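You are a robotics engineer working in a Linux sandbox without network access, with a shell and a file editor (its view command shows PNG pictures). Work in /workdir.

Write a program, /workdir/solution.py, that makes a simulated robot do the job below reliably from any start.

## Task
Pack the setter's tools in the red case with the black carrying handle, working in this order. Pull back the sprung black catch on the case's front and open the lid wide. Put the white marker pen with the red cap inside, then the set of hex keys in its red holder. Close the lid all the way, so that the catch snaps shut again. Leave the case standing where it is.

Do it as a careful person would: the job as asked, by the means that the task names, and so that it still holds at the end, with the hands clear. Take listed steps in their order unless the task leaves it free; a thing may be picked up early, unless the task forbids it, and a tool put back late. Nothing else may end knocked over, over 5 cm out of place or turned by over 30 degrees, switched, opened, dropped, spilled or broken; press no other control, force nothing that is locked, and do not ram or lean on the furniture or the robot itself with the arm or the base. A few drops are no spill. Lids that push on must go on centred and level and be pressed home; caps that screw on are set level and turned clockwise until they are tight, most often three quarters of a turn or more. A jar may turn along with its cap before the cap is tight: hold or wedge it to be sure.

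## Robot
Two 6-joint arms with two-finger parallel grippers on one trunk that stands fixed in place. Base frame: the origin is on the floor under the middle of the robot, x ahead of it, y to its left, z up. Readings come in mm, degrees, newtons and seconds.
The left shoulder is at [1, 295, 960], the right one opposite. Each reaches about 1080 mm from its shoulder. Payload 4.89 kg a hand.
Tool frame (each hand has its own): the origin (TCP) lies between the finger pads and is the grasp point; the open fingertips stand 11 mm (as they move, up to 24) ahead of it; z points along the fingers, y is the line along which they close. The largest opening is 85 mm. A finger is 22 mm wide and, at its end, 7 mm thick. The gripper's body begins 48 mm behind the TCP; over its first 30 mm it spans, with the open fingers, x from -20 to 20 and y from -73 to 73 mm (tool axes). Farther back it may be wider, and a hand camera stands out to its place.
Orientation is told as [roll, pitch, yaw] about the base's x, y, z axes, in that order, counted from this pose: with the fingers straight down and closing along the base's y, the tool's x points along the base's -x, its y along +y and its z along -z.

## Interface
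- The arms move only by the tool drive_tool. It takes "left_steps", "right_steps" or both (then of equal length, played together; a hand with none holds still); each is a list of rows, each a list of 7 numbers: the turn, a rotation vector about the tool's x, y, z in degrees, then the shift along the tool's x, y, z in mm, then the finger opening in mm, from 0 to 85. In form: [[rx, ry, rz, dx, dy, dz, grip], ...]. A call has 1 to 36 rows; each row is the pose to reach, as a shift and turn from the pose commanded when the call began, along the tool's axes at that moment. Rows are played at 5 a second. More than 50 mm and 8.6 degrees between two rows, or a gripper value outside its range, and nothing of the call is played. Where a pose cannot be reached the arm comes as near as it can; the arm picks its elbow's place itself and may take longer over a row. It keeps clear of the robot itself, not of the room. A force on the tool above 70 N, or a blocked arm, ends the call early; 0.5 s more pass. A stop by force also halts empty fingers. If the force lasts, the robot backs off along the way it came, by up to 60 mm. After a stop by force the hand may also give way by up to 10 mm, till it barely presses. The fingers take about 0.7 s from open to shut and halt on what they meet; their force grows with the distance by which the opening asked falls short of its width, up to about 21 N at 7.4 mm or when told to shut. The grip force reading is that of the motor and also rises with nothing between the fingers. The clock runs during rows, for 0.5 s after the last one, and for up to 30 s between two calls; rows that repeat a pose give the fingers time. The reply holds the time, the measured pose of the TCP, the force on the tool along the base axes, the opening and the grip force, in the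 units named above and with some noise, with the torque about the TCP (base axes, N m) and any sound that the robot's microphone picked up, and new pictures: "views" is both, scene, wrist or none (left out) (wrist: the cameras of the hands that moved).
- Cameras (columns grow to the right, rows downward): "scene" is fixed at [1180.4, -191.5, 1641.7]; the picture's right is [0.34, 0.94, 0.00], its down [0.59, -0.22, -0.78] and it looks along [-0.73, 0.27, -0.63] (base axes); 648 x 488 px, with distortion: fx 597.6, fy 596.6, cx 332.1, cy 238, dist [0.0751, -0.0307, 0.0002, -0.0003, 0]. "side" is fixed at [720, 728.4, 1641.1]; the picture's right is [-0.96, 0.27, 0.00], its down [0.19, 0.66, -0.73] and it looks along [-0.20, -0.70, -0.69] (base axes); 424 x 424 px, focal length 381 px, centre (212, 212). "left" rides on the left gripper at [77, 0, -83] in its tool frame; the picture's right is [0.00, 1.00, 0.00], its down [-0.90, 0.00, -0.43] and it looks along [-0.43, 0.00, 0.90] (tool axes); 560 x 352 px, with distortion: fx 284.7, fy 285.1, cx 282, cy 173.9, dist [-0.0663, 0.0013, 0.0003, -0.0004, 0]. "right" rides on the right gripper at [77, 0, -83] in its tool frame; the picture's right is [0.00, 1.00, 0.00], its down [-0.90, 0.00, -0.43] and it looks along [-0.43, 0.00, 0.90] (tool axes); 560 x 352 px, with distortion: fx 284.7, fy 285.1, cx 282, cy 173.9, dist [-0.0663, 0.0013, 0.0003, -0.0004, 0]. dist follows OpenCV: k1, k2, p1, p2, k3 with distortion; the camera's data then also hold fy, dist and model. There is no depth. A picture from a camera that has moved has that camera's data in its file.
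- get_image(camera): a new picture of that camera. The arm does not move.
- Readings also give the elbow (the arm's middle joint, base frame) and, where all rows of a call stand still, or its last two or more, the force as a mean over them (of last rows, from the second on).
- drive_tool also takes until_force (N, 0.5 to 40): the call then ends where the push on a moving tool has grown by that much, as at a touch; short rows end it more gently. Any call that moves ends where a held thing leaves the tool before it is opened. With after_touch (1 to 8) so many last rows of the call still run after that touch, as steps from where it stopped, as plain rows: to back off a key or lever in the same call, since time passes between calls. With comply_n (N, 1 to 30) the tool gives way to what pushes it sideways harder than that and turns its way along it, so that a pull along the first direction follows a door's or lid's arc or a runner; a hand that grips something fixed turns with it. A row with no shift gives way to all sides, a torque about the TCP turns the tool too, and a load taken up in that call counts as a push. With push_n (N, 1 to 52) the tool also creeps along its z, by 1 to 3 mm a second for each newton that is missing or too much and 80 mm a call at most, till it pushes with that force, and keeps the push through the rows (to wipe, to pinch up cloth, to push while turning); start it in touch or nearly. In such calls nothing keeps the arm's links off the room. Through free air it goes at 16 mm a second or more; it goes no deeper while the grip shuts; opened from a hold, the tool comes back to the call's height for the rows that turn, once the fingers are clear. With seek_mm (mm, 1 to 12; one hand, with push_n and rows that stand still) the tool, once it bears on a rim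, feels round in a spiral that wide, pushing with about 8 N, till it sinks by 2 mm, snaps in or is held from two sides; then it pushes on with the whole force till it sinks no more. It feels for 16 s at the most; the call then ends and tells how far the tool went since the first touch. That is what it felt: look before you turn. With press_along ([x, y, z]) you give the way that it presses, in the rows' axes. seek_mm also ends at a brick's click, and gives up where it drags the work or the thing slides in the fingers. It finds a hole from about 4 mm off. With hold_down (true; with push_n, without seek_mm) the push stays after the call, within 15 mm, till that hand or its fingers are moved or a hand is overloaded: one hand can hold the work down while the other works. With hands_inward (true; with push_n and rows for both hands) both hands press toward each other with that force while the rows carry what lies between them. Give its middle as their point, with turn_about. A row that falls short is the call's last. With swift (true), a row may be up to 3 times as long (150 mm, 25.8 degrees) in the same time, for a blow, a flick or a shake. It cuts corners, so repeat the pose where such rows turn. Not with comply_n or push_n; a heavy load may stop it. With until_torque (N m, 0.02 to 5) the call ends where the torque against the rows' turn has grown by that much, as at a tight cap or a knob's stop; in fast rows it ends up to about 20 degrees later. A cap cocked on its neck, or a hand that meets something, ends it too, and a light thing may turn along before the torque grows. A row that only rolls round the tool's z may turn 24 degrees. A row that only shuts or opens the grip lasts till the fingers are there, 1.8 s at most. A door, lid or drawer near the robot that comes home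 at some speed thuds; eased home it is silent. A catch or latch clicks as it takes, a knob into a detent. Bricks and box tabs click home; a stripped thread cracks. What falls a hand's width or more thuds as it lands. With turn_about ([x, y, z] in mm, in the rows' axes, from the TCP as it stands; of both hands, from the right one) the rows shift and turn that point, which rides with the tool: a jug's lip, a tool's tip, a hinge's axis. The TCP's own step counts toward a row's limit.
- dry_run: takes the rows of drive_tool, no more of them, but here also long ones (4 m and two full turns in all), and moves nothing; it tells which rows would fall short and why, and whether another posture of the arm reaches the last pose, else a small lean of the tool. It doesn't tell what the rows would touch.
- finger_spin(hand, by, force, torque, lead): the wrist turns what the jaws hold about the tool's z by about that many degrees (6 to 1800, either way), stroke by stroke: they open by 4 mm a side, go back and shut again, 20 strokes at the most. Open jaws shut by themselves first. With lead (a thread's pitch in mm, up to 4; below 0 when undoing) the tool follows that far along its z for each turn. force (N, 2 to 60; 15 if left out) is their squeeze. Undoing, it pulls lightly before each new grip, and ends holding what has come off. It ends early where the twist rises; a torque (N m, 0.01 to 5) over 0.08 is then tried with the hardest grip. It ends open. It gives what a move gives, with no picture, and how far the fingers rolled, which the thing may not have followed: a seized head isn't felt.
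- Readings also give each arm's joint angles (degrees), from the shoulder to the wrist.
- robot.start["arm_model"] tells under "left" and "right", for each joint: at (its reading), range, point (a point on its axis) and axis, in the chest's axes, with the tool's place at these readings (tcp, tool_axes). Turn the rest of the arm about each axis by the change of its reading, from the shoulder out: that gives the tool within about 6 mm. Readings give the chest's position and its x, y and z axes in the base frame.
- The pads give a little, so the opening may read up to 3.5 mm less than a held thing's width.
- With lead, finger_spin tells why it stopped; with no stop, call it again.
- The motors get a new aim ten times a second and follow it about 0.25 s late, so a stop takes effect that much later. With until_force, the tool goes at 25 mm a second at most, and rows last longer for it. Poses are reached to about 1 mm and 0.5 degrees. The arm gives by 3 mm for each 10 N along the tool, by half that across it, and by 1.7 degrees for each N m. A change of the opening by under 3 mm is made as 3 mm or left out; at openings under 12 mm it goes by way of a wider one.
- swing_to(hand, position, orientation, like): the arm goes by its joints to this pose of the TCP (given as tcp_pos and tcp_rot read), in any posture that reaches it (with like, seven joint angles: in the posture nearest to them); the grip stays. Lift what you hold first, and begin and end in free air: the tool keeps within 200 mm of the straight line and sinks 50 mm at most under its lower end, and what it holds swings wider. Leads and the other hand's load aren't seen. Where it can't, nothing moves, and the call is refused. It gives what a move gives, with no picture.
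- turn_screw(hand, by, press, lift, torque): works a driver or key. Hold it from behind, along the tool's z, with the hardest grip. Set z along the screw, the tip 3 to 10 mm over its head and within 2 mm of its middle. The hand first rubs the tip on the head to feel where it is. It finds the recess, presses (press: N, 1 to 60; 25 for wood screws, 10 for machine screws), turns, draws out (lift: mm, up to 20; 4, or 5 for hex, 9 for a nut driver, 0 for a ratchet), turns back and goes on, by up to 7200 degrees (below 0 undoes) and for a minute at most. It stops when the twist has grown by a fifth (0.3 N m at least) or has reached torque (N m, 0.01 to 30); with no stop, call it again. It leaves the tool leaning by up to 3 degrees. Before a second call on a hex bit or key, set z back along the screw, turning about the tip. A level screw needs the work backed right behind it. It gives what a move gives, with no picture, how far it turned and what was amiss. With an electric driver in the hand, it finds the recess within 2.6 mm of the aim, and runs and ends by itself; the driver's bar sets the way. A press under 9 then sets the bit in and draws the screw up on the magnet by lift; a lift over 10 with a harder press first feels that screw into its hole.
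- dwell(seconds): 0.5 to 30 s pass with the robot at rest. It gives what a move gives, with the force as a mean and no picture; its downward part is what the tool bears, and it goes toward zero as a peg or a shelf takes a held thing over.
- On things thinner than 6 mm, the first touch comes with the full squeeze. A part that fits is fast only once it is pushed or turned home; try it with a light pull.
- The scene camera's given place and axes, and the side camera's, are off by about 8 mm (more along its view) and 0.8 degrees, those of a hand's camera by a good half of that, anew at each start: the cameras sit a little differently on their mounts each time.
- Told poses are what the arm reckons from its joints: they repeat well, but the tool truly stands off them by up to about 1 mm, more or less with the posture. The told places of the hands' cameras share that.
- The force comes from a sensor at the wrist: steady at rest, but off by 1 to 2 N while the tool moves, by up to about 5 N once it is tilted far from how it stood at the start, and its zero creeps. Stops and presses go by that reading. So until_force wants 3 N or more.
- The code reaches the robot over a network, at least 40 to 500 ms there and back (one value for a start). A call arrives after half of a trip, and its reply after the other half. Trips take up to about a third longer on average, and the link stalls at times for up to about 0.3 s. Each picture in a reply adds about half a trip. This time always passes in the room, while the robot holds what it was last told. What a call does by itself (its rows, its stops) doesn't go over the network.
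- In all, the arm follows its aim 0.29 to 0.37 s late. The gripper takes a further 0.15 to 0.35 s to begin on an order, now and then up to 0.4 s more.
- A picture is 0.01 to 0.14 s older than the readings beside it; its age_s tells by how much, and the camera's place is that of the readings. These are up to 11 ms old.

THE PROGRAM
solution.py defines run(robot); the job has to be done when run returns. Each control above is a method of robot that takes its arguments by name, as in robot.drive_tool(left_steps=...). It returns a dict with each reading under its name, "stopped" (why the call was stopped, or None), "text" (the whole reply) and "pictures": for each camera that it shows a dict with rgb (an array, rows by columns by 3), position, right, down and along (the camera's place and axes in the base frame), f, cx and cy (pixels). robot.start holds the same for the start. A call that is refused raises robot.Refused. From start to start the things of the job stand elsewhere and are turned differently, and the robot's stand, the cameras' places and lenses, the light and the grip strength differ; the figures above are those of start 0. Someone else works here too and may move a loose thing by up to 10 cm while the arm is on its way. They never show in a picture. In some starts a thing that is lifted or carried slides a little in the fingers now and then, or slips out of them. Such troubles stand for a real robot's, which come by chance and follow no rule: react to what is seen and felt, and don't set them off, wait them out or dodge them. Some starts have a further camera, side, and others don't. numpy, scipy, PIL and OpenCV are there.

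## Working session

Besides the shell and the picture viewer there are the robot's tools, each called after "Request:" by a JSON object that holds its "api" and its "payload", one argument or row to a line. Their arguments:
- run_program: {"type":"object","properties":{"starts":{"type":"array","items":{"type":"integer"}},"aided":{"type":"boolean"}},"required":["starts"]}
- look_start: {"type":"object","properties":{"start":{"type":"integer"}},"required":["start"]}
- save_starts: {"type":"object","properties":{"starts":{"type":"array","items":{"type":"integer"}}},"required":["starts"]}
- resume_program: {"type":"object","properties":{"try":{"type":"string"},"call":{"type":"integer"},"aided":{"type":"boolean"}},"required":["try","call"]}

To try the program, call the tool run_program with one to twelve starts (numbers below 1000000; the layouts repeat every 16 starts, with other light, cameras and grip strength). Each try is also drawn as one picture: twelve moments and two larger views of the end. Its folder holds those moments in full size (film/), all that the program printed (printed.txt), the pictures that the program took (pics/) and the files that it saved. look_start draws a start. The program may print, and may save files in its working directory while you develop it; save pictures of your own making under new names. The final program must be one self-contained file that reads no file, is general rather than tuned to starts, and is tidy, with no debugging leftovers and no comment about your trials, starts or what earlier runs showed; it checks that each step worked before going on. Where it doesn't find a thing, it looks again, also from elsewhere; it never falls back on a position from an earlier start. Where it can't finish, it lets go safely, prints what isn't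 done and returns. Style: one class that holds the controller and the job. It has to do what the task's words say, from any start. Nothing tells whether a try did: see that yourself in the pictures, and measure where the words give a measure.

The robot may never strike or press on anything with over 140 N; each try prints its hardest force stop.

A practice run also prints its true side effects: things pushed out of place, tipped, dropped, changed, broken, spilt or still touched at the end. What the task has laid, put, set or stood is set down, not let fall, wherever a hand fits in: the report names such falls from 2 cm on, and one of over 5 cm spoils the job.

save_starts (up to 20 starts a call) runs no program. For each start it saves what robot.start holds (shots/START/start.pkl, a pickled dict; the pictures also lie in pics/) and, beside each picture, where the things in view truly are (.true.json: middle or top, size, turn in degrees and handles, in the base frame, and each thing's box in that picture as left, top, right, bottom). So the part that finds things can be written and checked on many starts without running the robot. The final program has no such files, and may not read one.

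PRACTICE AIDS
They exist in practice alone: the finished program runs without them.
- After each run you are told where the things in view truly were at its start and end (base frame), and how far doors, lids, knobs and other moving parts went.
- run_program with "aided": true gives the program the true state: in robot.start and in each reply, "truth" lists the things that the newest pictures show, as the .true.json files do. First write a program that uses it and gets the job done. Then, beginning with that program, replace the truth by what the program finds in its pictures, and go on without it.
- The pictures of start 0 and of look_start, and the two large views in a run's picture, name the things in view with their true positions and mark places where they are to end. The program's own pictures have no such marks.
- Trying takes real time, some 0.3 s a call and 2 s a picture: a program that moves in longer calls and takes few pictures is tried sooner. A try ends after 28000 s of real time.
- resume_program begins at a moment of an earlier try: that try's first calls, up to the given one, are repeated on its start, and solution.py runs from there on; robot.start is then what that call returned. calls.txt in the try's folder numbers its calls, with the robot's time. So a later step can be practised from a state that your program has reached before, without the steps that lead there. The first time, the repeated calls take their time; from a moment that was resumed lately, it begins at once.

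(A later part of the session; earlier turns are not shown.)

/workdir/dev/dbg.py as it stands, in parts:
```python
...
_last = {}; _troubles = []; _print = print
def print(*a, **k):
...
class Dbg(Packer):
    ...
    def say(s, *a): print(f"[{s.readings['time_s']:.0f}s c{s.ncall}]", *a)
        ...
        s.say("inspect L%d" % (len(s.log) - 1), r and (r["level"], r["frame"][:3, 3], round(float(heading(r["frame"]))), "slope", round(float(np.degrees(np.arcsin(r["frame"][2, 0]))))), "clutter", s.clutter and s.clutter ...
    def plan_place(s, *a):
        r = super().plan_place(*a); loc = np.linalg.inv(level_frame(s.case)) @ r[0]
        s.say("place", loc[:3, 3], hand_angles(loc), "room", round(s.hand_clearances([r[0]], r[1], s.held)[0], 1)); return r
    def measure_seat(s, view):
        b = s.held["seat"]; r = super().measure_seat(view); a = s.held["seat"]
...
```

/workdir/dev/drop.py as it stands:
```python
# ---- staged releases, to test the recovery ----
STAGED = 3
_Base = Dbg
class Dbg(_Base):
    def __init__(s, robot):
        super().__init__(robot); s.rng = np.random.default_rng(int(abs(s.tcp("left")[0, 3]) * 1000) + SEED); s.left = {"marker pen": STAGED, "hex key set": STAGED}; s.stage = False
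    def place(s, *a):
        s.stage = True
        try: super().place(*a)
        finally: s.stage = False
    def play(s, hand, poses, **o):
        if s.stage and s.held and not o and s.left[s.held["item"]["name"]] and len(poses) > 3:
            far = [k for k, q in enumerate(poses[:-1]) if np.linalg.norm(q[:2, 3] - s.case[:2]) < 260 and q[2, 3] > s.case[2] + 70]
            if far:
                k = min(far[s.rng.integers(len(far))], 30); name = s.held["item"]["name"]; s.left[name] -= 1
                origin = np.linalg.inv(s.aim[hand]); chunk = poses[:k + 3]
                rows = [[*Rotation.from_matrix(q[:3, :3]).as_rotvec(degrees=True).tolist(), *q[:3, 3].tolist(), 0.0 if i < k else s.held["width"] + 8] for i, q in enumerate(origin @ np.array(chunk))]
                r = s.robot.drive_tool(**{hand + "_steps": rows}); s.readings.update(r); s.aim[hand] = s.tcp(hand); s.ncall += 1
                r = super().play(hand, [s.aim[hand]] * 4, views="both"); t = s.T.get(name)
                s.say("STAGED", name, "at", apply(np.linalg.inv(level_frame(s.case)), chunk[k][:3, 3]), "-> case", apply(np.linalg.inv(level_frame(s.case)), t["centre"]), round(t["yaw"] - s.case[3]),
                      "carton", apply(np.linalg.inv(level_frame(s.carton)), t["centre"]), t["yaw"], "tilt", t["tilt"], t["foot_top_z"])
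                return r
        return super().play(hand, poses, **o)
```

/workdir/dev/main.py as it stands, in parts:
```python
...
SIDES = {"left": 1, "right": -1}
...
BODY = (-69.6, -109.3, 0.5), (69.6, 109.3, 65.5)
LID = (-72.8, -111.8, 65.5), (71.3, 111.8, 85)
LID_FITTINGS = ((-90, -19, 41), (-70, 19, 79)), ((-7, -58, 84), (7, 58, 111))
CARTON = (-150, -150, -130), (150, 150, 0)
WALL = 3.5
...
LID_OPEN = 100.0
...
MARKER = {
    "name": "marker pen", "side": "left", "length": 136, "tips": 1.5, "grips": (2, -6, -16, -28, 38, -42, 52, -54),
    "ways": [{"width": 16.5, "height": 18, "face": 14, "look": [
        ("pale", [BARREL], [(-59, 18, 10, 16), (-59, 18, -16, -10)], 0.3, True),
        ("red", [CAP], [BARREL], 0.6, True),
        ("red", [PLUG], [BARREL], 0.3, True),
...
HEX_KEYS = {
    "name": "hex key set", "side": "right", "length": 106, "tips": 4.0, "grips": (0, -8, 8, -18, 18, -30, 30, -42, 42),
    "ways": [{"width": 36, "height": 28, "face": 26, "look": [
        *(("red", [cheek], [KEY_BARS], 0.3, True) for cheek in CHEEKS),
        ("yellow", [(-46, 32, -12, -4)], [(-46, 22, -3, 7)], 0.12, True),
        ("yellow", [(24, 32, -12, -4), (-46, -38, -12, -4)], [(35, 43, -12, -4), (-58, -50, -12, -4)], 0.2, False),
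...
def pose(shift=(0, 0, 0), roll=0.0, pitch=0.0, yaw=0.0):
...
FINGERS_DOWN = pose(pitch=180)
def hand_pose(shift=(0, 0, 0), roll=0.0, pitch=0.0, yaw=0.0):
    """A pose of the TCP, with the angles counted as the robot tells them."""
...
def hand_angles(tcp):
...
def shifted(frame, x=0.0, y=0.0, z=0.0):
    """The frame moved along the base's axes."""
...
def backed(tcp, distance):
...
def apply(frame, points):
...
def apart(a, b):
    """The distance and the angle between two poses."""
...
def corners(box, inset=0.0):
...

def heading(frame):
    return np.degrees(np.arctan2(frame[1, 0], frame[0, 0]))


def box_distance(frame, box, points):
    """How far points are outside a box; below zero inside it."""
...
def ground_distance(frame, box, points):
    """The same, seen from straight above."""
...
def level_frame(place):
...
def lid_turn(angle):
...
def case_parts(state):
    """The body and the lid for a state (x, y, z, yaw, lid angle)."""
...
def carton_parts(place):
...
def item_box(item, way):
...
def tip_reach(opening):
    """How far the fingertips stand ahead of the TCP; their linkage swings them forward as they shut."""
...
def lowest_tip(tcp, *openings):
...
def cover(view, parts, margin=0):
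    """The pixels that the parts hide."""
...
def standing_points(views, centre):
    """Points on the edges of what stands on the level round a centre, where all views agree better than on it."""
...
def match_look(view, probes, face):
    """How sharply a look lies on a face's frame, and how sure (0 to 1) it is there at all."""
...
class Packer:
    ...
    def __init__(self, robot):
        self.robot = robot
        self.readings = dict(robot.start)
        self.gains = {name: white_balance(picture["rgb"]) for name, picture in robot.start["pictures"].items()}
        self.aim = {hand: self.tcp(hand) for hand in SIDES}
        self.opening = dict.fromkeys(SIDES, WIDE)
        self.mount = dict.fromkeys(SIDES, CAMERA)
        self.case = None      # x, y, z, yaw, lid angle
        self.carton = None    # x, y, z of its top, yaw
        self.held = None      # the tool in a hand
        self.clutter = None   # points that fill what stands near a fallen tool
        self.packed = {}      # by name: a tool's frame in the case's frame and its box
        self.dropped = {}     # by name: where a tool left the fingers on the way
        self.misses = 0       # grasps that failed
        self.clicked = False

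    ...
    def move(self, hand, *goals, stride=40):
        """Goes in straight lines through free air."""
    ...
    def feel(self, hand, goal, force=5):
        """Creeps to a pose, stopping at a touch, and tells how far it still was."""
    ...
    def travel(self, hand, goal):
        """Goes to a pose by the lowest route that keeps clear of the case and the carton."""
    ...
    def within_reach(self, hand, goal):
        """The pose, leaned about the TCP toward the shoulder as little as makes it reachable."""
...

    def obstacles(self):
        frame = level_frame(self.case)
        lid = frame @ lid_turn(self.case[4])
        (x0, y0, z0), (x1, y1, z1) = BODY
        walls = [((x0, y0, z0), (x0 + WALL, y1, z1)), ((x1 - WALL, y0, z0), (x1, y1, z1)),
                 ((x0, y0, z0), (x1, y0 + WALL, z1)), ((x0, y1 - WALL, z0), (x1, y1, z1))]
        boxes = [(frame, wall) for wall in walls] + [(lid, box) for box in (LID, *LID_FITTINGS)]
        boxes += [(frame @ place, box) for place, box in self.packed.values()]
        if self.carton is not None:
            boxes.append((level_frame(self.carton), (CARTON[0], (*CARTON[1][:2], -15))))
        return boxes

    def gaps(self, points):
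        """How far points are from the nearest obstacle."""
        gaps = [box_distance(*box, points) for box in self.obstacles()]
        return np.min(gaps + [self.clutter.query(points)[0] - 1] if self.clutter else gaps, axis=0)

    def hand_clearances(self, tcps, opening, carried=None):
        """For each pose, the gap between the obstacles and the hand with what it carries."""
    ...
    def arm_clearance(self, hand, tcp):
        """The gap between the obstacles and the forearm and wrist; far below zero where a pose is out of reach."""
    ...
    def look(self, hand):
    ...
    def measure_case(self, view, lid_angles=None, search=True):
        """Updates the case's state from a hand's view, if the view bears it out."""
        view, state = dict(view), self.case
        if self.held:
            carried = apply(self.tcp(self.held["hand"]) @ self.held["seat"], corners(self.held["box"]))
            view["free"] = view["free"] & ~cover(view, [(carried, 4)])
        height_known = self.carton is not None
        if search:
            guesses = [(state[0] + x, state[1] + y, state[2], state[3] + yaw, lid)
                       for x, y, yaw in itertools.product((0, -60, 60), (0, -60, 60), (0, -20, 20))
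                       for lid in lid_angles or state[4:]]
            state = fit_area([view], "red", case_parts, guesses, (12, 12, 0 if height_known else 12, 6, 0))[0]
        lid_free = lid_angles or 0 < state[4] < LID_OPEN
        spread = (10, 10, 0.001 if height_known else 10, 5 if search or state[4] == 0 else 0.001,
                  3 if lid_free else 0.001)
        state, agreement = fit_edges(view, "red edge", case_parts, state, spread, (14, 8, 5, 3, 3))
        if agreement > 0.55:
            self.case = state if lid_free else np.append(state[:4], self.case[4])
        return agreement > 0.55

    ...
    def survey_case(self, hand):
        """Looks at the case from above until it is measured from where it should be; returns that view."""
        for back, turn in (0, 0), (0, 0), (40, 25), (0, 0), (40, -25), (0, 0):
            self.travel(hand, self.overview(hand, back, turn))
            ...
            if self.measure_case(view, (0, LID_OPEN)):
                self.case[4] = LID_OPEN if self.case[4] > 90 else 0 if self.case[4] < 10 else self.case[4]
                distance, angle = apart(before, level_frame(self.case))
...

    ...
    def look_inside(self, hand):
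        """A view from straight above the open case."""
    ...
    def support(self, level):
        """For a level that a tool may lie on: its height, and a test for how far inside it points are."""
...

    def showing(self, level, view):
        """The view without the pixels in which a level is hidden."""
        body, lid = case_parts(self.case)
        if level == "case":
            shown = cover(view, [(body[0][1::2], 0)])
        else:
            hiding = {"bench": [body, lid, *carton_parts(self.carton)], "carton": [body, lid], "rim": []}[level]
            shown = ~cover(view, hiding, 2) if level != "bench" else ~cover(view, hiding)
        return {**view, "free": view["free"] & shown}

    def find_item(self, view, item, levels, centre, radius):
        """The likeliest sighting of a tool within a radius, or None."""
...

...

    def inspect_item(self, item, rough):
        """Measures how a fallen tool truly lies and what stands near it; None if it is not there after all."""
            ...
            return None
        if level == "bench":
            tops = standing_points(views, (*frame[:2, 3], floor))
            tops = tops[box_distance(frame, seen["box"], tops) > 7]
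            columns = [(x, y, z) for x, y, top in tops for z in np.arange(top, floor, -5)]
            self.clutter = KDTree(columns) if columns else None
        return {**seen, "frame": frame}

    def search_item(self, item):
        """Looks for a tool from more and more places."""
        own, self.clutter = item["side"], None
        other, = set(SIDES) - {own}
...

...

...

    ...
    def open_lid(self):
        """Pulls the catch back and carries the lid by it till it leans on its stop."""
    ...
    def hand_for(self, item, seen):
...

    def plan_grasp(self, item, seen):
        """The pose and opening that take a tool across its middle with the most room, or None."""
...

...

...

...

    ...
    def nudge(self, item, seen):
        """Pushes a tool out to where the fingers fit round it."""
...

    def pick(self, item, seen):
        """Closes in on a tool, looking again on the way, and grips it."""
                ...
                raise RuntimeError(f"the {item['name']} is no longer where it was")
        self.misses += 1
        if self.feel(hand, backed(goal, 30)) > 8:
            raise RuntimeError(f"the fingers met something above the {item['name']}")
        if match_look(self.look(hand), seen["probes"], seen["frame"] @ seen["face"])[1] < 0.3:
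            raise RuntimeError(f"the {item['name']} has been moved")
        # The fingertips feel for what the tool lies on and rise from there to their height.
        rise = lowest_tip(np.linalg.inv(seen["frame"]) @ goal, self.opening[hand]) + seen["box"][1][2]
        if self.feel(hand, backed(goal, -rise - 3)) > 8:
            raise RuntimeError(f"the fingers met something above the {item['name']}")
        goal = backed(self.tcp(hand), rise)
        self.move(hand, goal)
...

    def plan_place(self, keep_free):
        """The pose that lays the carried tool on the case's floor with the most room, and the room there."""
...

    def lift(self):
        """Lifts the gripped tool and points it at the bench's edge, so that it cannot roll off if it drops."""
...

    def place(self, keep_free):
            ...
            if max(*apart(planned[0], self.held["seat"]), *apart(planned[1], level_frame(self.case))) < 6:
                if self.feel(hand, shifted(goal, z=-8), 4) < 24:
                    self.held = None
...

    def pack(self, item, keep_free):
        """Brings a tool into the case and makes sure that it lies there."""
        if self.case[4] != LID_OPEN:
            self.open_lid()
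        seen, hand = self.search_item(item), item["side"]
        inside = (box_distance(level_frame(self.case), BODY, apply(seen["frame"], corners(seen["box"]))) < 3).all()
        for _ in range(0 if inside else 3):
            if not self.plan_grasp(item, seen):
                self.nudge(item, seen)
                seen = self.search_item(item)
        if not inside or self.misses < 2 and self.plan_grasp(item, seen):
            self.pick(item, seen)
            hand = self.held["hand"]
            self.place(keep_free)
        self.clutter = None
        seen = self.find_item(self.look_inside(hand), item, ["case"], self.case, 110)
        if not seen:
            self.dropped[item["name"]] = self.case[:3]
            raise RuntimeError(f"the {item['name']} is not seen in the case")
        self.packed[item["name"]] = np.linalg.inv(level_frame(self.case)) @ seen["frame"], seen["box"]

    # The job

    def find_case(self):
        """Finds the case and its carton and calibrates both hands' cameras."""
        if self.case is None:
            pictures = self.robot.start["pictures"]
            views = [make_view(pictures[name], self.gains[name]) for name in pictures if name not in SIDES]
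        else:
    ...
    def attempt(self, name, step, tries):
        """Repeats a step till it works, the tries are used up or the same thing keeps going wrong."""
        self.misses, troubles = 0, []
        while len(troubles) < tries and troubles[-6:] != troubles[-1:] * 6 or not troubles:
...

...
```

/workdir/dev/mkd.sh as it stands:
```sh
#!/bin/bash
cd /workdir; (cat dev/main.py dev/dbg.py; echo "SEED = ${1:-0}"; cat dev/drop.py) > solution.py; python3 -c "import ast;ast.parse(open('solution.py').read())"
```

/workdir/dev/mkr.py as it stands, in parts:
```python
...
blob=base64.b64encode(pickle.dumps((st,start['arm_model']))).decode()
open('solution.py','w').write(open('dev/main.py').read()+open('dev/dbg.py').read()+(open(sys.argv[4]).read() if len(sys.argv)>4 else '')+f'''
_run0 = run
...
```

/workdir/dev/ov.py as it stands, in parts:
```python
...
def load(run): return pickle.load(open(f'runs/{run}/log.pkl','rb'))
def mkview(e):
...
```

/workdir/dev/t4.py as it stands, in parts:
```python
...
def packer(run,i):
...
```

```bash
cd /workdir; python3 - <<'EOF'
s=open('dev/main.py').read()
def rep(a,b,n=1):
    global s
    assert s.count(a)==n,(a,s.count(a)); s=s.replace(a,b)
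def between(a,b,new):
    global s
    i=s.index(a); j=s.index(b,i); s=s[:i]+new+s[j:]
rep('''        spread = (10, 10, 0.001 if height_known else 10, 5 if search or state[4] == 0 else 0.001,
                  3 if lid_free else 0.001)
''','''        spread = 10, 10, 0.3 if height_known else 10, 5 if search or state[4] == 0 else 0.001, 3 if lid_free else 0.001
''')
rep("LID_OPEN if self.case[4] > 90 else","LID_OPEN if self.case[4] > 85 else")
rep('''def heading(frame):''','''def walls(box, thickness):
    (x0, y0, z0), (x1, y1, z1) = box
    return [((x0, y0, z0), (x0 + thickness, y1, z1)), ((x1 - thickness, y0, z0), (x1, y1, z1)),
            ((x0, y0, z0), (x1, y0 + thickness, z1)), ((x0, y1 - thickness, z0), (x1, y1, z1))]


def heading(frame):''')
between("    def obstacles(self):","    def gaps(self",'''    def obstacles(self):
        """Frames with boxes. The case's floor and the carton's top are left out, as tools lie on them."""
        frame = level_frame(self.case)
        boxes = [(frame, wall) for wall in walls(BODY, WALL)]
        boxes += [(frame @ lid_turn(self.case[4]), box) for box in (LID, *LID_FITTINGS)]
        boxes += [(frame @ place, box) for place, box in self.packed.values()]
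        if self.carton is not None:
            rim, core = ((CARTON[0], (*CARTON[1][:2], top)) for top in (-3, -15))
            boxes += [(level_frame(self.carton), box) for box in (core, *walls(rim, 10))]
        return boxes

''')
between("    def showing(self","    def find_item(",'''    def showing(self, level, view):
        """The view without the pixels in which a level is hidden."""
        body, lid = case_parts(self.case)
        if level == "case":
            hidden = ~cover(view, [(body[0][1::2], 0)])
        else:
            hidden = cover(view, {"bench": [body, lid, *carton_parts(self.carton)], "carton": [body, lid], "rim": []}[level])
        return {**view, "free": view["free"] & ~hidden}

''')
between('''        if level == "bench":
            tops = standing''',"    def search_item",'''        if level == "bench":
            known = [(apply(frame, corners(seen["box"], 4)), 7), *case_parts(self.case), *carton_parts(self.carton)]
            tops = standing_points([{**view, "free": view["free"] & ~cover(view, known)} for view in views],
                                   (*frame[:2, 3], floor))
            columns = [(x, y, z) for x, y, top in tops[box_distance(frame, seen["box"], tops) > 7]
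                       for z in np.arange(top, floor, -5)]
            self.clutter = KDTree(columns) if columns else None
        return {**seen, "frame": frame}

''')
between("    def plan_grasp(","    def pick(",'''    def was_blocked(self, tcp):
        return any(np.linalg.norm(tcp[:3, 3] - place) < 18 for place in self.blocked)

    def plan_grasp(self, item, seen, least_room=2):
        """The pose and opening that take a tool near its middle with the most room, or None."""
        hand, frame, (_, half) = self.hand_for(item, seen), seen["frame"], seen["box"]
        width, wanted = 2 * half[1], item["grips"][self.misses // 2 % 3]
        flips = {flip: abs((heading(frame) + flip + 180) % 360 - 180) for flip in (0, 180)}
        slope = np.degrees(np.arcsin(frame[2, 0]))

        def cost(choice):
            flip, roll, pitch, along, slack = choice
            return (0.4 * abs(roll) + 0.3 * abs(pitch) + 0.3 * abs(along - wanted) + 0.02 * flips[flip] - 0.2 * slack
                    + 0.2 * max(abs(pitch - slope * np.cos(np.radians(flip))) - 30, 0))

        def comfort(room):
            return 2 * min(room, 6) + min(room, 10) + 0.3 * min(room, 25)

        best, plan = -np.inf, None
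        for choice in sorted(itertools.product([flip for flip in flips if flips[flip] < 135],
                                               (0, -8, 8, -16, 16, -24, 24), (0, -12, 12, -25, 25),
                                               item["grips"], (22, 10)), key=cost):
            if comfort(np.inf) - cost(choice) <= best:
                break
            flip, roll, pitch, along, slack = choice
            grip = hand_pose((along, 0, 0), roll, pitch, flip)
            tcp = frame @ backed(grip, (lowest_tip(grip, width, width + slack) + half[2] - item["tips"]) / grip[2, 2])
            if self.was_blocked(tcp) or self.hand_clearances([tcp], width)[0] < 0:
                continue
            room = self.hand_clearances([backed(tcp, back) for back in (0, 12, *range(25, 200, 25))], width + slack).min()
            if room > least_room and comfort(room) - cost(choice) > best and all(
                    self.arm_clearance(hand, backed(tcp, back)) > 5 for back in (0, 70, 140)):
                best, plan = comfort(room) - cost(choice), (tcp, width + slack)
        return plan

    def plan_stroke(self, hand, track, run):
        """The first and last pose of the shut fingers as they push along a track's x, or None."""
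        best, plan = -np.inf, None
        for turn, lean, aside in itertools.product((-90, 90), (0, -12, 12, -21, 21, -32, 32), (0, -4, 4, -8, 8)):
            tip = pose(roll=lean) @ hand_pose(yaw=turn) @ pose((0, 0, -tip_reach(0)))
            stroke = [track @ shifted(tip, x - 8, aside, 3.5 - lowest_tip(tip, 0)) for x in np.linspace(-6, run, 12)]
            ways = [backed(end, back) for end in (stroke[0], stroke[-1]) for back in (15, 30, 55, 80, 110, 140)]
            room = self.hand_clearances(stroke + ways, 0).min()
            merit = min(room, 8) - 0.05 * abs(lean) - 0.4 * abs(aside)
            if room > 1 and merit > best and not self.was_blocked(stroke[0]) and abs(hand_angles(stroke[0])[2]) < 140:
                if all(self.arm_clearance(hand, tcp) > 5 for tcp in (stroke[0], stroke[-1], ways[5], ways[-1])):
                    best, plan = merit, (stroke[0], stroke[-1])
        return plan

    def plan_push(self, item, seen):
        """The shortest stroke against one end of a tool that slides it to where it can be taken, or None."""
        floor, half, carton = self.support(seen["level"])[0], seen["box"][1], level_frame(self.carton)
        for run, end, swerve in itertools.product(range(40, 281, 20), (0, 180), (0, -5, 5)):
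            foot = apply(seen["frame"] @ pose(yaw=end), (-half[0], 0, 0))
            track = pose((*foot[:2], floor), yaw=heading(seen["frame"]) + end + swerve)
            ahead = apply(track, [(x, 0, half[2]) for x in np.arange(half[0], 2 * half[0] + run, 8)])
            there = track @ pose((run + half[0], 0, half[2]), yaw=end)
            # The tool has to stay on what bears it; the bench is known to reach as far as the carton's front.
            borne = (apply(np.linalg.inv(carton), there[:3, 3])[0] > CARTON[0][0] if seen["level"] == "bench" else
                     ground_distance(carton, CARTON, there[:3, 3]) < -15)
            if borne and self.gaps(ahead).min() > half[1] - 5:
                stroke = self.plan_stroke(self.hand_for(item, seen), track, run)
                if stroke and self.plan_grasp(item, {**seen, "frame": there}, least_room=8):
                    return stroke
        return None

    def push(self, item, seen):
        """Slides a tool out to where the fingers fit round it."""
        hand, stroke = self.hand_for(item, seen), self.plan_push(item, seen)
        if stroke is None:
            self.blocked = []
            raise RuntimeError(f"there is no room to take the {item['name']}")
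        first, last = stroke
        self.opening[hand] = 0
        self.travel(hand, backed(first, 140))
        self.move(hand, backed(first, 110))
        if self.feel(hand, first) > 5:
            self.blocked.append(first[:3, 3])
            raise RuntimeError(f"the fingers met something beside the {item['name']}")
        if self.feel(hand, last, 7) > apart(first, last)[0] - 15:
            self.blocked.append(first[:3, 3])
        way = first[:3, 3] - last[:3, 3]
        free = shifted(self.tcp(hand), *(5 * way / np.linalg.norm(way)))
        self.move(hand, free, backed(free, 140), stride=15)

''')
between('''        self.misses += 1
        if self.feel(hand, backed(goal, 30))''','''        goal = backed(self.tcp(hand), rise)''','''        self.misses += 1
        self.approach(hand, goal, 30)
        if match_look(self.look(hand), seen["probes"], seen["frame"] @ seen["face"])[1] < 0.3:
            raise RuntimeError(f"the {item['name']} has been moved")
        # The fingertips feel for what the tool lies on and rise from there to their height.
        rise = lowest_tip(np.linalg.inv(seen["frame"]) @ goal, self.opening[hand]) + seen["box"][1][2]
        self.approach(hand, goal, -rise - 3)
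''')
rep('''    def plan_grasp(self, item, seen, least''','''    def approach(self, hand, goal, back):
        """Creeps along the fingers to a distance from a pose, and remembers the pose if something is in the way."""
        if self.feel(hand, backed(goal, back)) > 8:
            self.blocked.append(goal[:3, 3])
            raise RuntimeError("the fingers met something on their way down")

    def plan_grasp(self, item, seen, least''')
rep('''        if self.feel(hand, first) > 5:
            self.blocked.append(first[:3, 3])
            raise RuntimeError(f"the fingers met something beside the {item['name']}")
''','''        self.approach(hand, first, 0)
''')
rep("self.nudge(item, seen)","self.push(item, seen)")
rep('''        self.misses = 0       # grasps''','''        self.blocked = []     # places that the TCP could not get down to
        self.misses = 0       # grasps''')
rep("        self.misses, troubles = 0, []","        self.misses, self.blocked, troubles = 0, [], []")
open('dev/main.py','w').write(s)
s=open('dev/dbg.py').read()
between("    def plan_grasp(s","    def inspect_item",'''    def plan_grasp(s, item, seen, **k):
        r = super().plan_grasp(item, seen, **k); line = r and (apply(np.linalg.inv(seen["frame"]), r[0][:3, 3]).round().tolist(), hand_angles(r[0]).round().tolist(), float(r[1]))
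        if not k and (not r or line != _last.get("grasp")): s.say("grasp", line, r and round(float(s.hand_clearances([r[0]], r[1])[0]), 1))
        _last["grasp"] = line; return r
    def plan_push(s, item, seen):
        r = super().plan_push(item, seen); s.say("push", r and ([apply(np.linalg.inv(seen["frame"]), q[:3, 3]) for q in r], hand_angles(r[0]), "room", s.hand_clearances(r, 0))); return r
''')
open('dev/dbg.py','w').write(s)
EOF
cat > dev/t10.py <<'EOF'
import sys,time; sys.path.insert(0,'dev')
from t4 import *
for a in sys.argv[1:]:
    run,i=a.split(':'); i=int(i); p,e=packer(run,i); L=load(run); seen=e['seen']; item=MARKER if seen['box'][1][0]>60 else HEX_KEYS
    p.ring_views=lambda *a:[mkview(L[k]) for k in range(i-4,i+1)]; p.dropped[item['name']]=0
    seen=p.inspect_item(item,seen); inv=np.linalg.inv(seen['frame']); print(a,seen['frame'][:3,3],heading(seen['frame']))
    t=time.time(); r=p.plan_grasp(item,seen); print(' grasp',r and (apply(inv,r[0][:3,3]),hand_angles(r[0]),p.hand_clearances([r[0]],r[1])),round(time.time()-t,1))
    t=time.time(); r=p.plan_push(item,seen); print(' push',r and ([q[:3,3] for q in r],hand_angles(r[0]),p.hand_clearances(r,0)),round(time.time()-t,1))
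EOF
python3 dev/t10.py 022_start211:28 022_start211:36 020_start109:5 020_start109:17
```

```text
022_start211:28 [815.8 120.3 828.4] -179.25
 grasp (array([-37.7,  -2.9,  20.3]), array([ -8. , -12. ,   0.8]), array([3.1])) 0.9
 push ([array([733.4, 122.8, 848.4]), array([779.2, 127.5, 848.4])], array([ 0. , 21. , 95.8]), array([3.3, 4.1])) 4.5
022_start211:36 [815.9 120.3 828.4] -179.25
 grasp (array([-42. ,  -2.8,  19.7]), array([-8. ,  0. ,  0.8]), array([5.1])) 0.8
 push ([array([898.8, 133.3, 848.3]), array([833. , 138.1, 848.3])], array([ 0. , 12. , 85.8]), array([10.9,  9.8])) 8.9
020_start109:5 [648.3 159.6 828.9] 0.7500000000000071
 grasp None 0.5
 push ([array([730. , 181.8, 848.2]), array([664. , 180.9, 848.2])], array([  0. , -32. , -89.3]), array([10.1,  9.2])) 6.6
020_start109:17 [687.7 161.6 828.9] -2.413684426034893
 grasp None 0.6
 push ([array([772.3, 177.9, 848.2]), array([726.7, 183.8, 848.2])], array([ 0. , 32. , 82.6]), array([6. , 6.7])) 5.7
```

```bash
cd /workdir; python3 - <<'EOF'
s=open('dev/main.py').read()
def rep(a,b,n=1):
    global s
    assert s.count(a)==n,(a,s.count(a)); s=s.replace(a,b)
rep('''            foot = apply(seen["frame"] @ pose(yaw=end), (-half[0], 0, 0))
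            track = pose((*foot[:2], floor), yaw=heading(seen["frame"]) + end + swerve)
            ahead = apply(track, [(x, 0, half[2]) for x in np.arange(half[0], 2 * half[0] + run, 8)])
            there = track @ pose((run + half[0], 0, half[2]), yaw=end)
''','''            foot, tip = apply(flat @ pose(yaw=end), [(-half[0], 0, -half[2]), (half[0], 0, 0)])
            track = pose(foot, yaw=heading(flat) + end + swerve)
            there, ahead = shifted(flat, *run * track[:3, 0]), np.linspace(tip, tip + run * track[:3, 0], 30)
''')
rep('''        for run, end, swerve in itertools''','''        flat = pose((*seen["frame"][:2, 3], floor + half[2]), yaw=heading(seen["frame"]))
        for run, end, swerve in itertools''')
open('dev/main.py','w').write(s)
EOF
python3 dev/t10.py 022_start211:28 022_start211:36 020_start109:5 020_start109:17
cat > dev/t11.py <<'EOF'
import sys,time,re,glob; sys.path.insert(0,'dev')
from t4 import *
from multiprocessing import Pool
def job(run):
    i=int(re.search(r'seat L(\d+)',open(f'runs/{run}/trace.txt').read()).group(1)); p,e=packer(run,i); out=[]
    for along,pitch in ((52,0),(-52,0),(52,25),(-52,-25),(-42,-12),(42,12)):
        grip=hand_pose((along,0,0),0,pitch,0); tcp=backed(grip,(lowest_tip(grip,16.5)+9-1.5)/grip[2,2]); p.packed={}
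        p.held={**e['held'],'seat':np.linalg.inv(tcp),'hand':'left'}
        try:
            g,op=p.plan_place(True); r=p.hand_clearances([g],op,p.held)[0]; loc=np.linalg.inv(level_frame(p.case))@g@p.held['seat']
            p.packed={'m':(loc,p.held['box'])}; p.held={'hand':'right','width':36,'seat':pose((0,0,13))@FINGERS_DOWN@pose(yaw=180),'box':item_box(HEX_KEYS,HEX_KEYS['ways'][0]),'item':HEX_KEYS}
            try: g,op=p.plan_place(False); r2=round(p.hand_clearances([g],op,p.held)[0])
            except RuntimeError: r2='X'
            out.append(f"{r:.0f}@{loc[1,3]:.0f}/{r2}")
        except RuntimeError: out.append('X')
    return run,round(p.case[3]),out
with Pool(4) as P:
    for r in P.map(job,[d[5:] for d in sorted(glob.glob('runs/022_start2*'))]): print(*r)
EOF
nproc; time python3 dev/t11.py
```

```text
022_start211:28 [815.8 120.3 828.4] -179.25
 grasp (array([-37.7,  -2.9,  20.3]), array([ -8. , -12. ,   0.8]), array([3.1])) 0.7
 push ([array([733.4, 122.8, 848.4]), array([779.2, 127.5, 848.4])], array([ 0. , 21. , 95.8]), array([3.3, 4.1])) 8.4
022_start211:36 [815.9 120.3 828.4] -179.25
 grasp (array([-42. ,  -2.8,  19.7]), array([-8. ,  0. ,  0.8]), array([5.1])) 1.0
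 push None 35.5
020_start109:5 [648.3 159.6 828.9] 0.7500000000000071
 grasp None 0.5
 push ([array([730. , 181.8, 848.2]), array([664. , 180.9, 848.2])], array([  0. , -32. , -89.3]), array([10.1,  9.2])) 6.9
020_start109:17 [687.7 161.6 828.9] -2.413684426034893
 grasp None 0.7
 push ([array([770.4, 175.3, 848.2]), array([664.5, 179.7, 848.2])], array([  0. , -32. , -92.4]), array([3.5, 8. ])) 23.8
2
022_start200 -23 ['13@12/5', '13@24/X', '14@32/9', '16@24/X', '14@24/X', '14@8/5']
022_start201 -3 ['13@8/4', '13@8/X', '14@32/9', '16@32/9', '14@8/2', '14@8/5']
022_start202 -16 ['13@12/5', '13@24/X', '14@32/9', '16@24/X', '14@24/X', '12@24/X']
022_start203 -42 ['13@12/5', '13@24/X', '14@32/9', '16@24/X', '14@24/X', '14@8/5']
022_start204 25 ['13@24/X', '14@24/X', '13@24/X', '16@24/X', '14@24/X', '12@24/3']
022_start205 18 ['13@24/X', '13@24/X', '13@24/X', '16@24/X', '14@24/X', '12@24/X']
022_start206 29 ['13@24/X', '13@24/X', '13@24/X', '16@24/X', '14@24/X', '12@24/X']
022_start207 -24 ['13@12/5', '13@24/X', '14@32/9', '16@24/X', '14@24/X', '14@8/5']
022_start208 -37 ['13@12/5', '13@24/X', '14@32/9', '16@24/X', '14@24/X', '14@8/5']
022_start209 -8 ['13@8/4', '13@16/X', '14@32/9', '16@16/X', '14@16/X', '14@8/5']
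022_start210 -14 ['13@4/3', '13@16/X', '14@32/9', '14@20/X', '14@16/X', '14@8/5']
022_start211 -22 ['13@12/5', '13@24/X', '14@32/9', '16@24/X', '14@24/X', '14@8/5']
real	1m4.169s
user	2m4.898s
sys	0m0.307s
```

```bash
cd /workdir; cat > dev/t12.py <<'EOF'
import sys,time; sys.path.insert(0,'dev')
from t4 import *
run,i=sys.argv[1].split(':'); i=int(i); p,e=packer(run,i); L=load(run); seen=e['seen']; item=MARKER if seen['box'][1][0]>60 else HEX_KEYS
p.ring_views=lambda *a:[mkview(L[k]) for k in range(i-4,i+1)]; p.dropped[item['name']]=0
seen=p.inspect_item(item,seen); ps=p.plan_stroke; pg=p.plan_grasp
def a(hand,track,run):
    r=ps(hand,track,run); print(run,round(heading(track)),r and (hand_angles(r[0]),p.hand_clearances(r,0)),end=' | '); return r
def b(item,seen,**k):
    r=pg(item,seen,least_room=2); print('G',seen['frame'][:2,3],r and (hand_angles(r[0]),p.hand_clearances([r[0]],r[1]))); return pg(item,seen,**k)
p.plan_stroke=a; p.plan_grasp=b; p.plan_push(item,seen)
EOF
python3 dev/t12.py 022_start211:36 | cut -c1-260 | awk 'NR%2==1' | head -24
```

```text
40 -179 (array([ 0. , 12. , 90.8]), array([10.9, 11.5])) | G [775.9 119.8] None
40 -174 (array([ 0. , 21. , 95.8]), array([14.5, 12.7])) | G [776.1 116.3] None
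40 6 None | 60 -179 (array([ 0. , 12. , 90.8]), array([10.9, 12.1])) | G [755.9 119.5] None
60 -174 (array([ 0. , 21. , 95.8]), array([14.5,  9. ])) | G [756.2 114.3] None
80 176 (array([  0. , -21. , -94.2]), array([6.7, 2.3])) | G [736.1 126.2] (array([-24. ,  12. ,   0.8]), array([2.3]))
100 -179 (array([ 0. , 21. , 90.8]), array([10.8,  3.7])) | G [715.9 119. ] None
120 -179 None | 120 176 None | 120 -174 (array([ 0. , 21. , 95.8]), array([11.2,  3.2])) | G [696.5 108.3] None
```

```bash
cd /workdir; python3 - <<'EOF'
s=open('dev/main.py').read()
def rep(a,b,n=1):
    global s
    assert s.count(a)==n,(a,s.count(a)); s=s.replace(a,b)
def between(a,b,new):
    global s
    i=s.index(a); j=s.index(b,i); s=s[:i]+new+s[j:]
rep("(0, -12, 12, -21, 21, -32, 32), (0, -4, 4, -8, 8)):","(0, -10, 10, -17, 17, -24, 24, -32, 32), range(-8, 9, 4)):")
between("    def plan_push(","    def push(",'''    def plan_push(self, item, seen):
        """The shortest stroke that slides a tool lengthwise to where it can be taken, else one toward the robot."""
        floor, half, carton = self.support(seen["level"])[0], seen["box"][1], level_frame(self.carton)
        flat = pose((*seen["frame"][:2, 3], floor + half[2]), yaw=heading(seen["frame"]))
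        nearest, plan = flat[0, 3] - 30, None
        for run, end, swerve in itertools.product(range(40, 221, 20), (0, 180), (0, -5, 5)):
            foot, tip = apply(flat @ pose(yaw=end), [(-half[0], 0, -half[2]), (half[0], 0, 0)])
            track = pose(foot, yaw=heading(flat) + end + swerve)
            there, ahead = shifted(flat, *run * track[:3, 0]), np.linspace(tip, tip + run * track[:3, 0], 30)
            # The tool has to stay on what bears it; the bench is known to reach as far as the carton's front.
            borne = (apply(np.linalg.inv(carton), there[:3, 3])[0] > CARTON[0][0] if seen["level"] == "bench" else
                     ground_distance(carton, CARTON, there[:3, 3]) < -15)
            if borne and self.gaps(ahead).min() > half[1] - 5:
                stroke = self.plan_stroke(self.hand_for(item, seen), track, run)
                if stroke and self.plan_grasp(item, {**seen, "frame": there}, least_room=8):
                    return stroke
                if stroke and there[0, 3] < nearest - 5:
                    nearest, plan = there[0, 3], stroke
        return plan

''')
between("    def plan_place(","    def lift(",'''    def plan_place(self, keep_free, floor=WALL):
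        """The pose that lays the carried tool in the case with the most room, and the opening that lets it go."""
        held, frame = self.held, level_frame(self.case)
        hand, seat, opening = held["hand"], held["seat"], held["width"] + 9
        tilt = np.degrees(np.arcsin(-seat[2, 0] * np.sign(seat[0, 0])))
        spots, plans = np.mgrid[-24:25:4, -68:69:4].reshape(2, -1).T, []
        for yaw, pitch in itertools.product(range(-70, 71, 10), {0, round(-tilt / 2), round(-tilt)}):
            turn = hand_pose(pitch=pitch, yaw=yaw)
            lowest = min(apply(turn @ seat, corners(held["box"]))[:, 2].min(), lowest_tip(turn, held["width"]))
            tcps = [frame @ shifted(turn, *spot - (turn @ seat)[:2, 3], floor - lowest) for spot in spots]
            rooms = self.hand_clearances(tcps, opening, held)
            ranks = (np.minimum(rooms, 14) + 0.05 * rooms - 0.25 * abs(pitch + tilt) - 0.02 * abs(yaw + self.case[3])
                     + 0.15 * keep_free * SIDES[hand] * spots[:, 1])
            plans += [(ranks[k], rooms[k], tcps[k]) for k in np.argsort(-ranks)[:4]]
        best, goal = -np.inf, None
        for rank, room, tcp in sorted(plans, key=lambda plan: -plan[0]):
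            if rank < best:
                break
            leaned = self.within_reach(hand, tcp)
            way_down = self.hand_clearances([shifted(leaned, z=z) for z in range(0, 130, 15)], opening, held)
            least = min(self.arm_clearance(hand, leaned), *way_down)
            rank -= 0.7 * apart(tcp, leaned)[1] + max(0, min(room, 14) - least)
            if least > 2 and rank > best:
                best, goal = rank, leaned
        if goal is not None:
            return goal, opening
        if self.packed and floor == WALL:
            # It may rest on what is in the case already.
            return self.plan_place(keep_free, WALL + 4 + max(2 * box[1][2] for _, box in self.packed.values()))
        raise RuntimeError(f"there is no room in the case for the {held['item']['name']}")

''')
rep('''                if self.feel(hand, shifted(goal, z=-8), 4) < 24:''','''                if self.feel(hand, shifted(goal, z=-30), 4) < 46:''')
between("    def pack(","    # The job",'''    def pack(self, item, keep_free):
        """Brings a tool into the case and makes sure that it lies there."""
        if self.case[4] != LID_OPEN:
            self.open_lid()
        seen, hand = self.search_item(item), item["side"]
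        for _ in range(4):
            if self.is_inside(seen) or self.plan_grasp(item, seen):
                break
            self.push(item, seen)
            seen = self.search_item(item)
        # A tool that fell in or was held by its end is laid anew, where the fingers fit round it.
        for _ in range(2):
            if not self.is_inside(seen) or self.misses < 2 and self.plan_grasp(item, seen):
                self.pick(item, seen)
                hand, off_centre = self.held["hand"], abs(self.held["seat"][0, 3]) > 25
                self.place(keep_free)
            else:
                off_centre = False
            self.clutter = None
            seen = self.find_item(self.look_inside(hand), item, ["case"], self.case, 110)
            if not seen or not self.is_inside(seen):
                self.dropped[item["name"]] = self.case[:3]
                raise RuntimeError(f"the {item['name']} is not seen in the case")
            if not (keep_free and off_centre):
                break
        self.packed[item["name"]] = np.linalg.inv(level_frame(self.case)) @ seen["frame"], seen["box"]

''')
rep('''    def was_blocked(''','''    def is_inside(self, seen):
        return (box_distance(level_frame(self.case), BODY, apply(seen["frame"], corners(seen["box"]))) < 3).all()

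    def was_blocked(''')
open('dev/main.py','w').write(s)
s=open('dev/dbg.py').read()
rep('''    def plan_place(s, *a):
        r = super().plan_place(*a);''','''    def plan_place(s, *a):
        r = super().plan_place(*a)
        if len(a) > 1: s.say("ON TOP")
        ''')
s=s.replace("\n         loc = np","\n        loc = np")
open('dev/dbg.py','w').write(s)
s=open('dev/drop.py').read()
rep('STAGED = 3\n','STAGED = 5\n'); rep('"hex key set": STAGED}','"hex key set": 3}')
rep('''    def place(s, *a):''','''    def attempt(s, name, step, tries): return super().attempt(name, step, tries + 5 * ("pack" in name))
    def place(s, *a):''')
rep('''                s.say("STAGED"''','''                _last["staged"] = _last.get("staged", 0) + 1
                s.say("STAGED"''')
s+='''
_run1 = run
def run(robot):
    global _print
    real = _print
    def quiet(*a, **k):
        if "file" in k: return real(*a, **k)
        import collections
        real("staged", _last.get("staged"), dict(collections.Counter(t[:46] for t in _troubles if "slipped" not in t)))
    _print = quiet; _run1(robot)
'''
open('dev/drop.py','w').write(s)
EOF
python3 dev/t10.py 022_start211:36; bash dev/mkd.sh 1
```

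```text
022_start211:36 [815.9 120.3 828.4] -179.25
 grasp (array([-42. ,  -2.8,  19.7]), array([-8. ,  0. ,  0.8]), array([5.1])) 0.9
 push ([array([896.4, 136.6, 848.3]), array([771. , 124. , 848.3])], array([ 0. , 24. , 95.8]), array([12. ,  3.6])) 37.2
```

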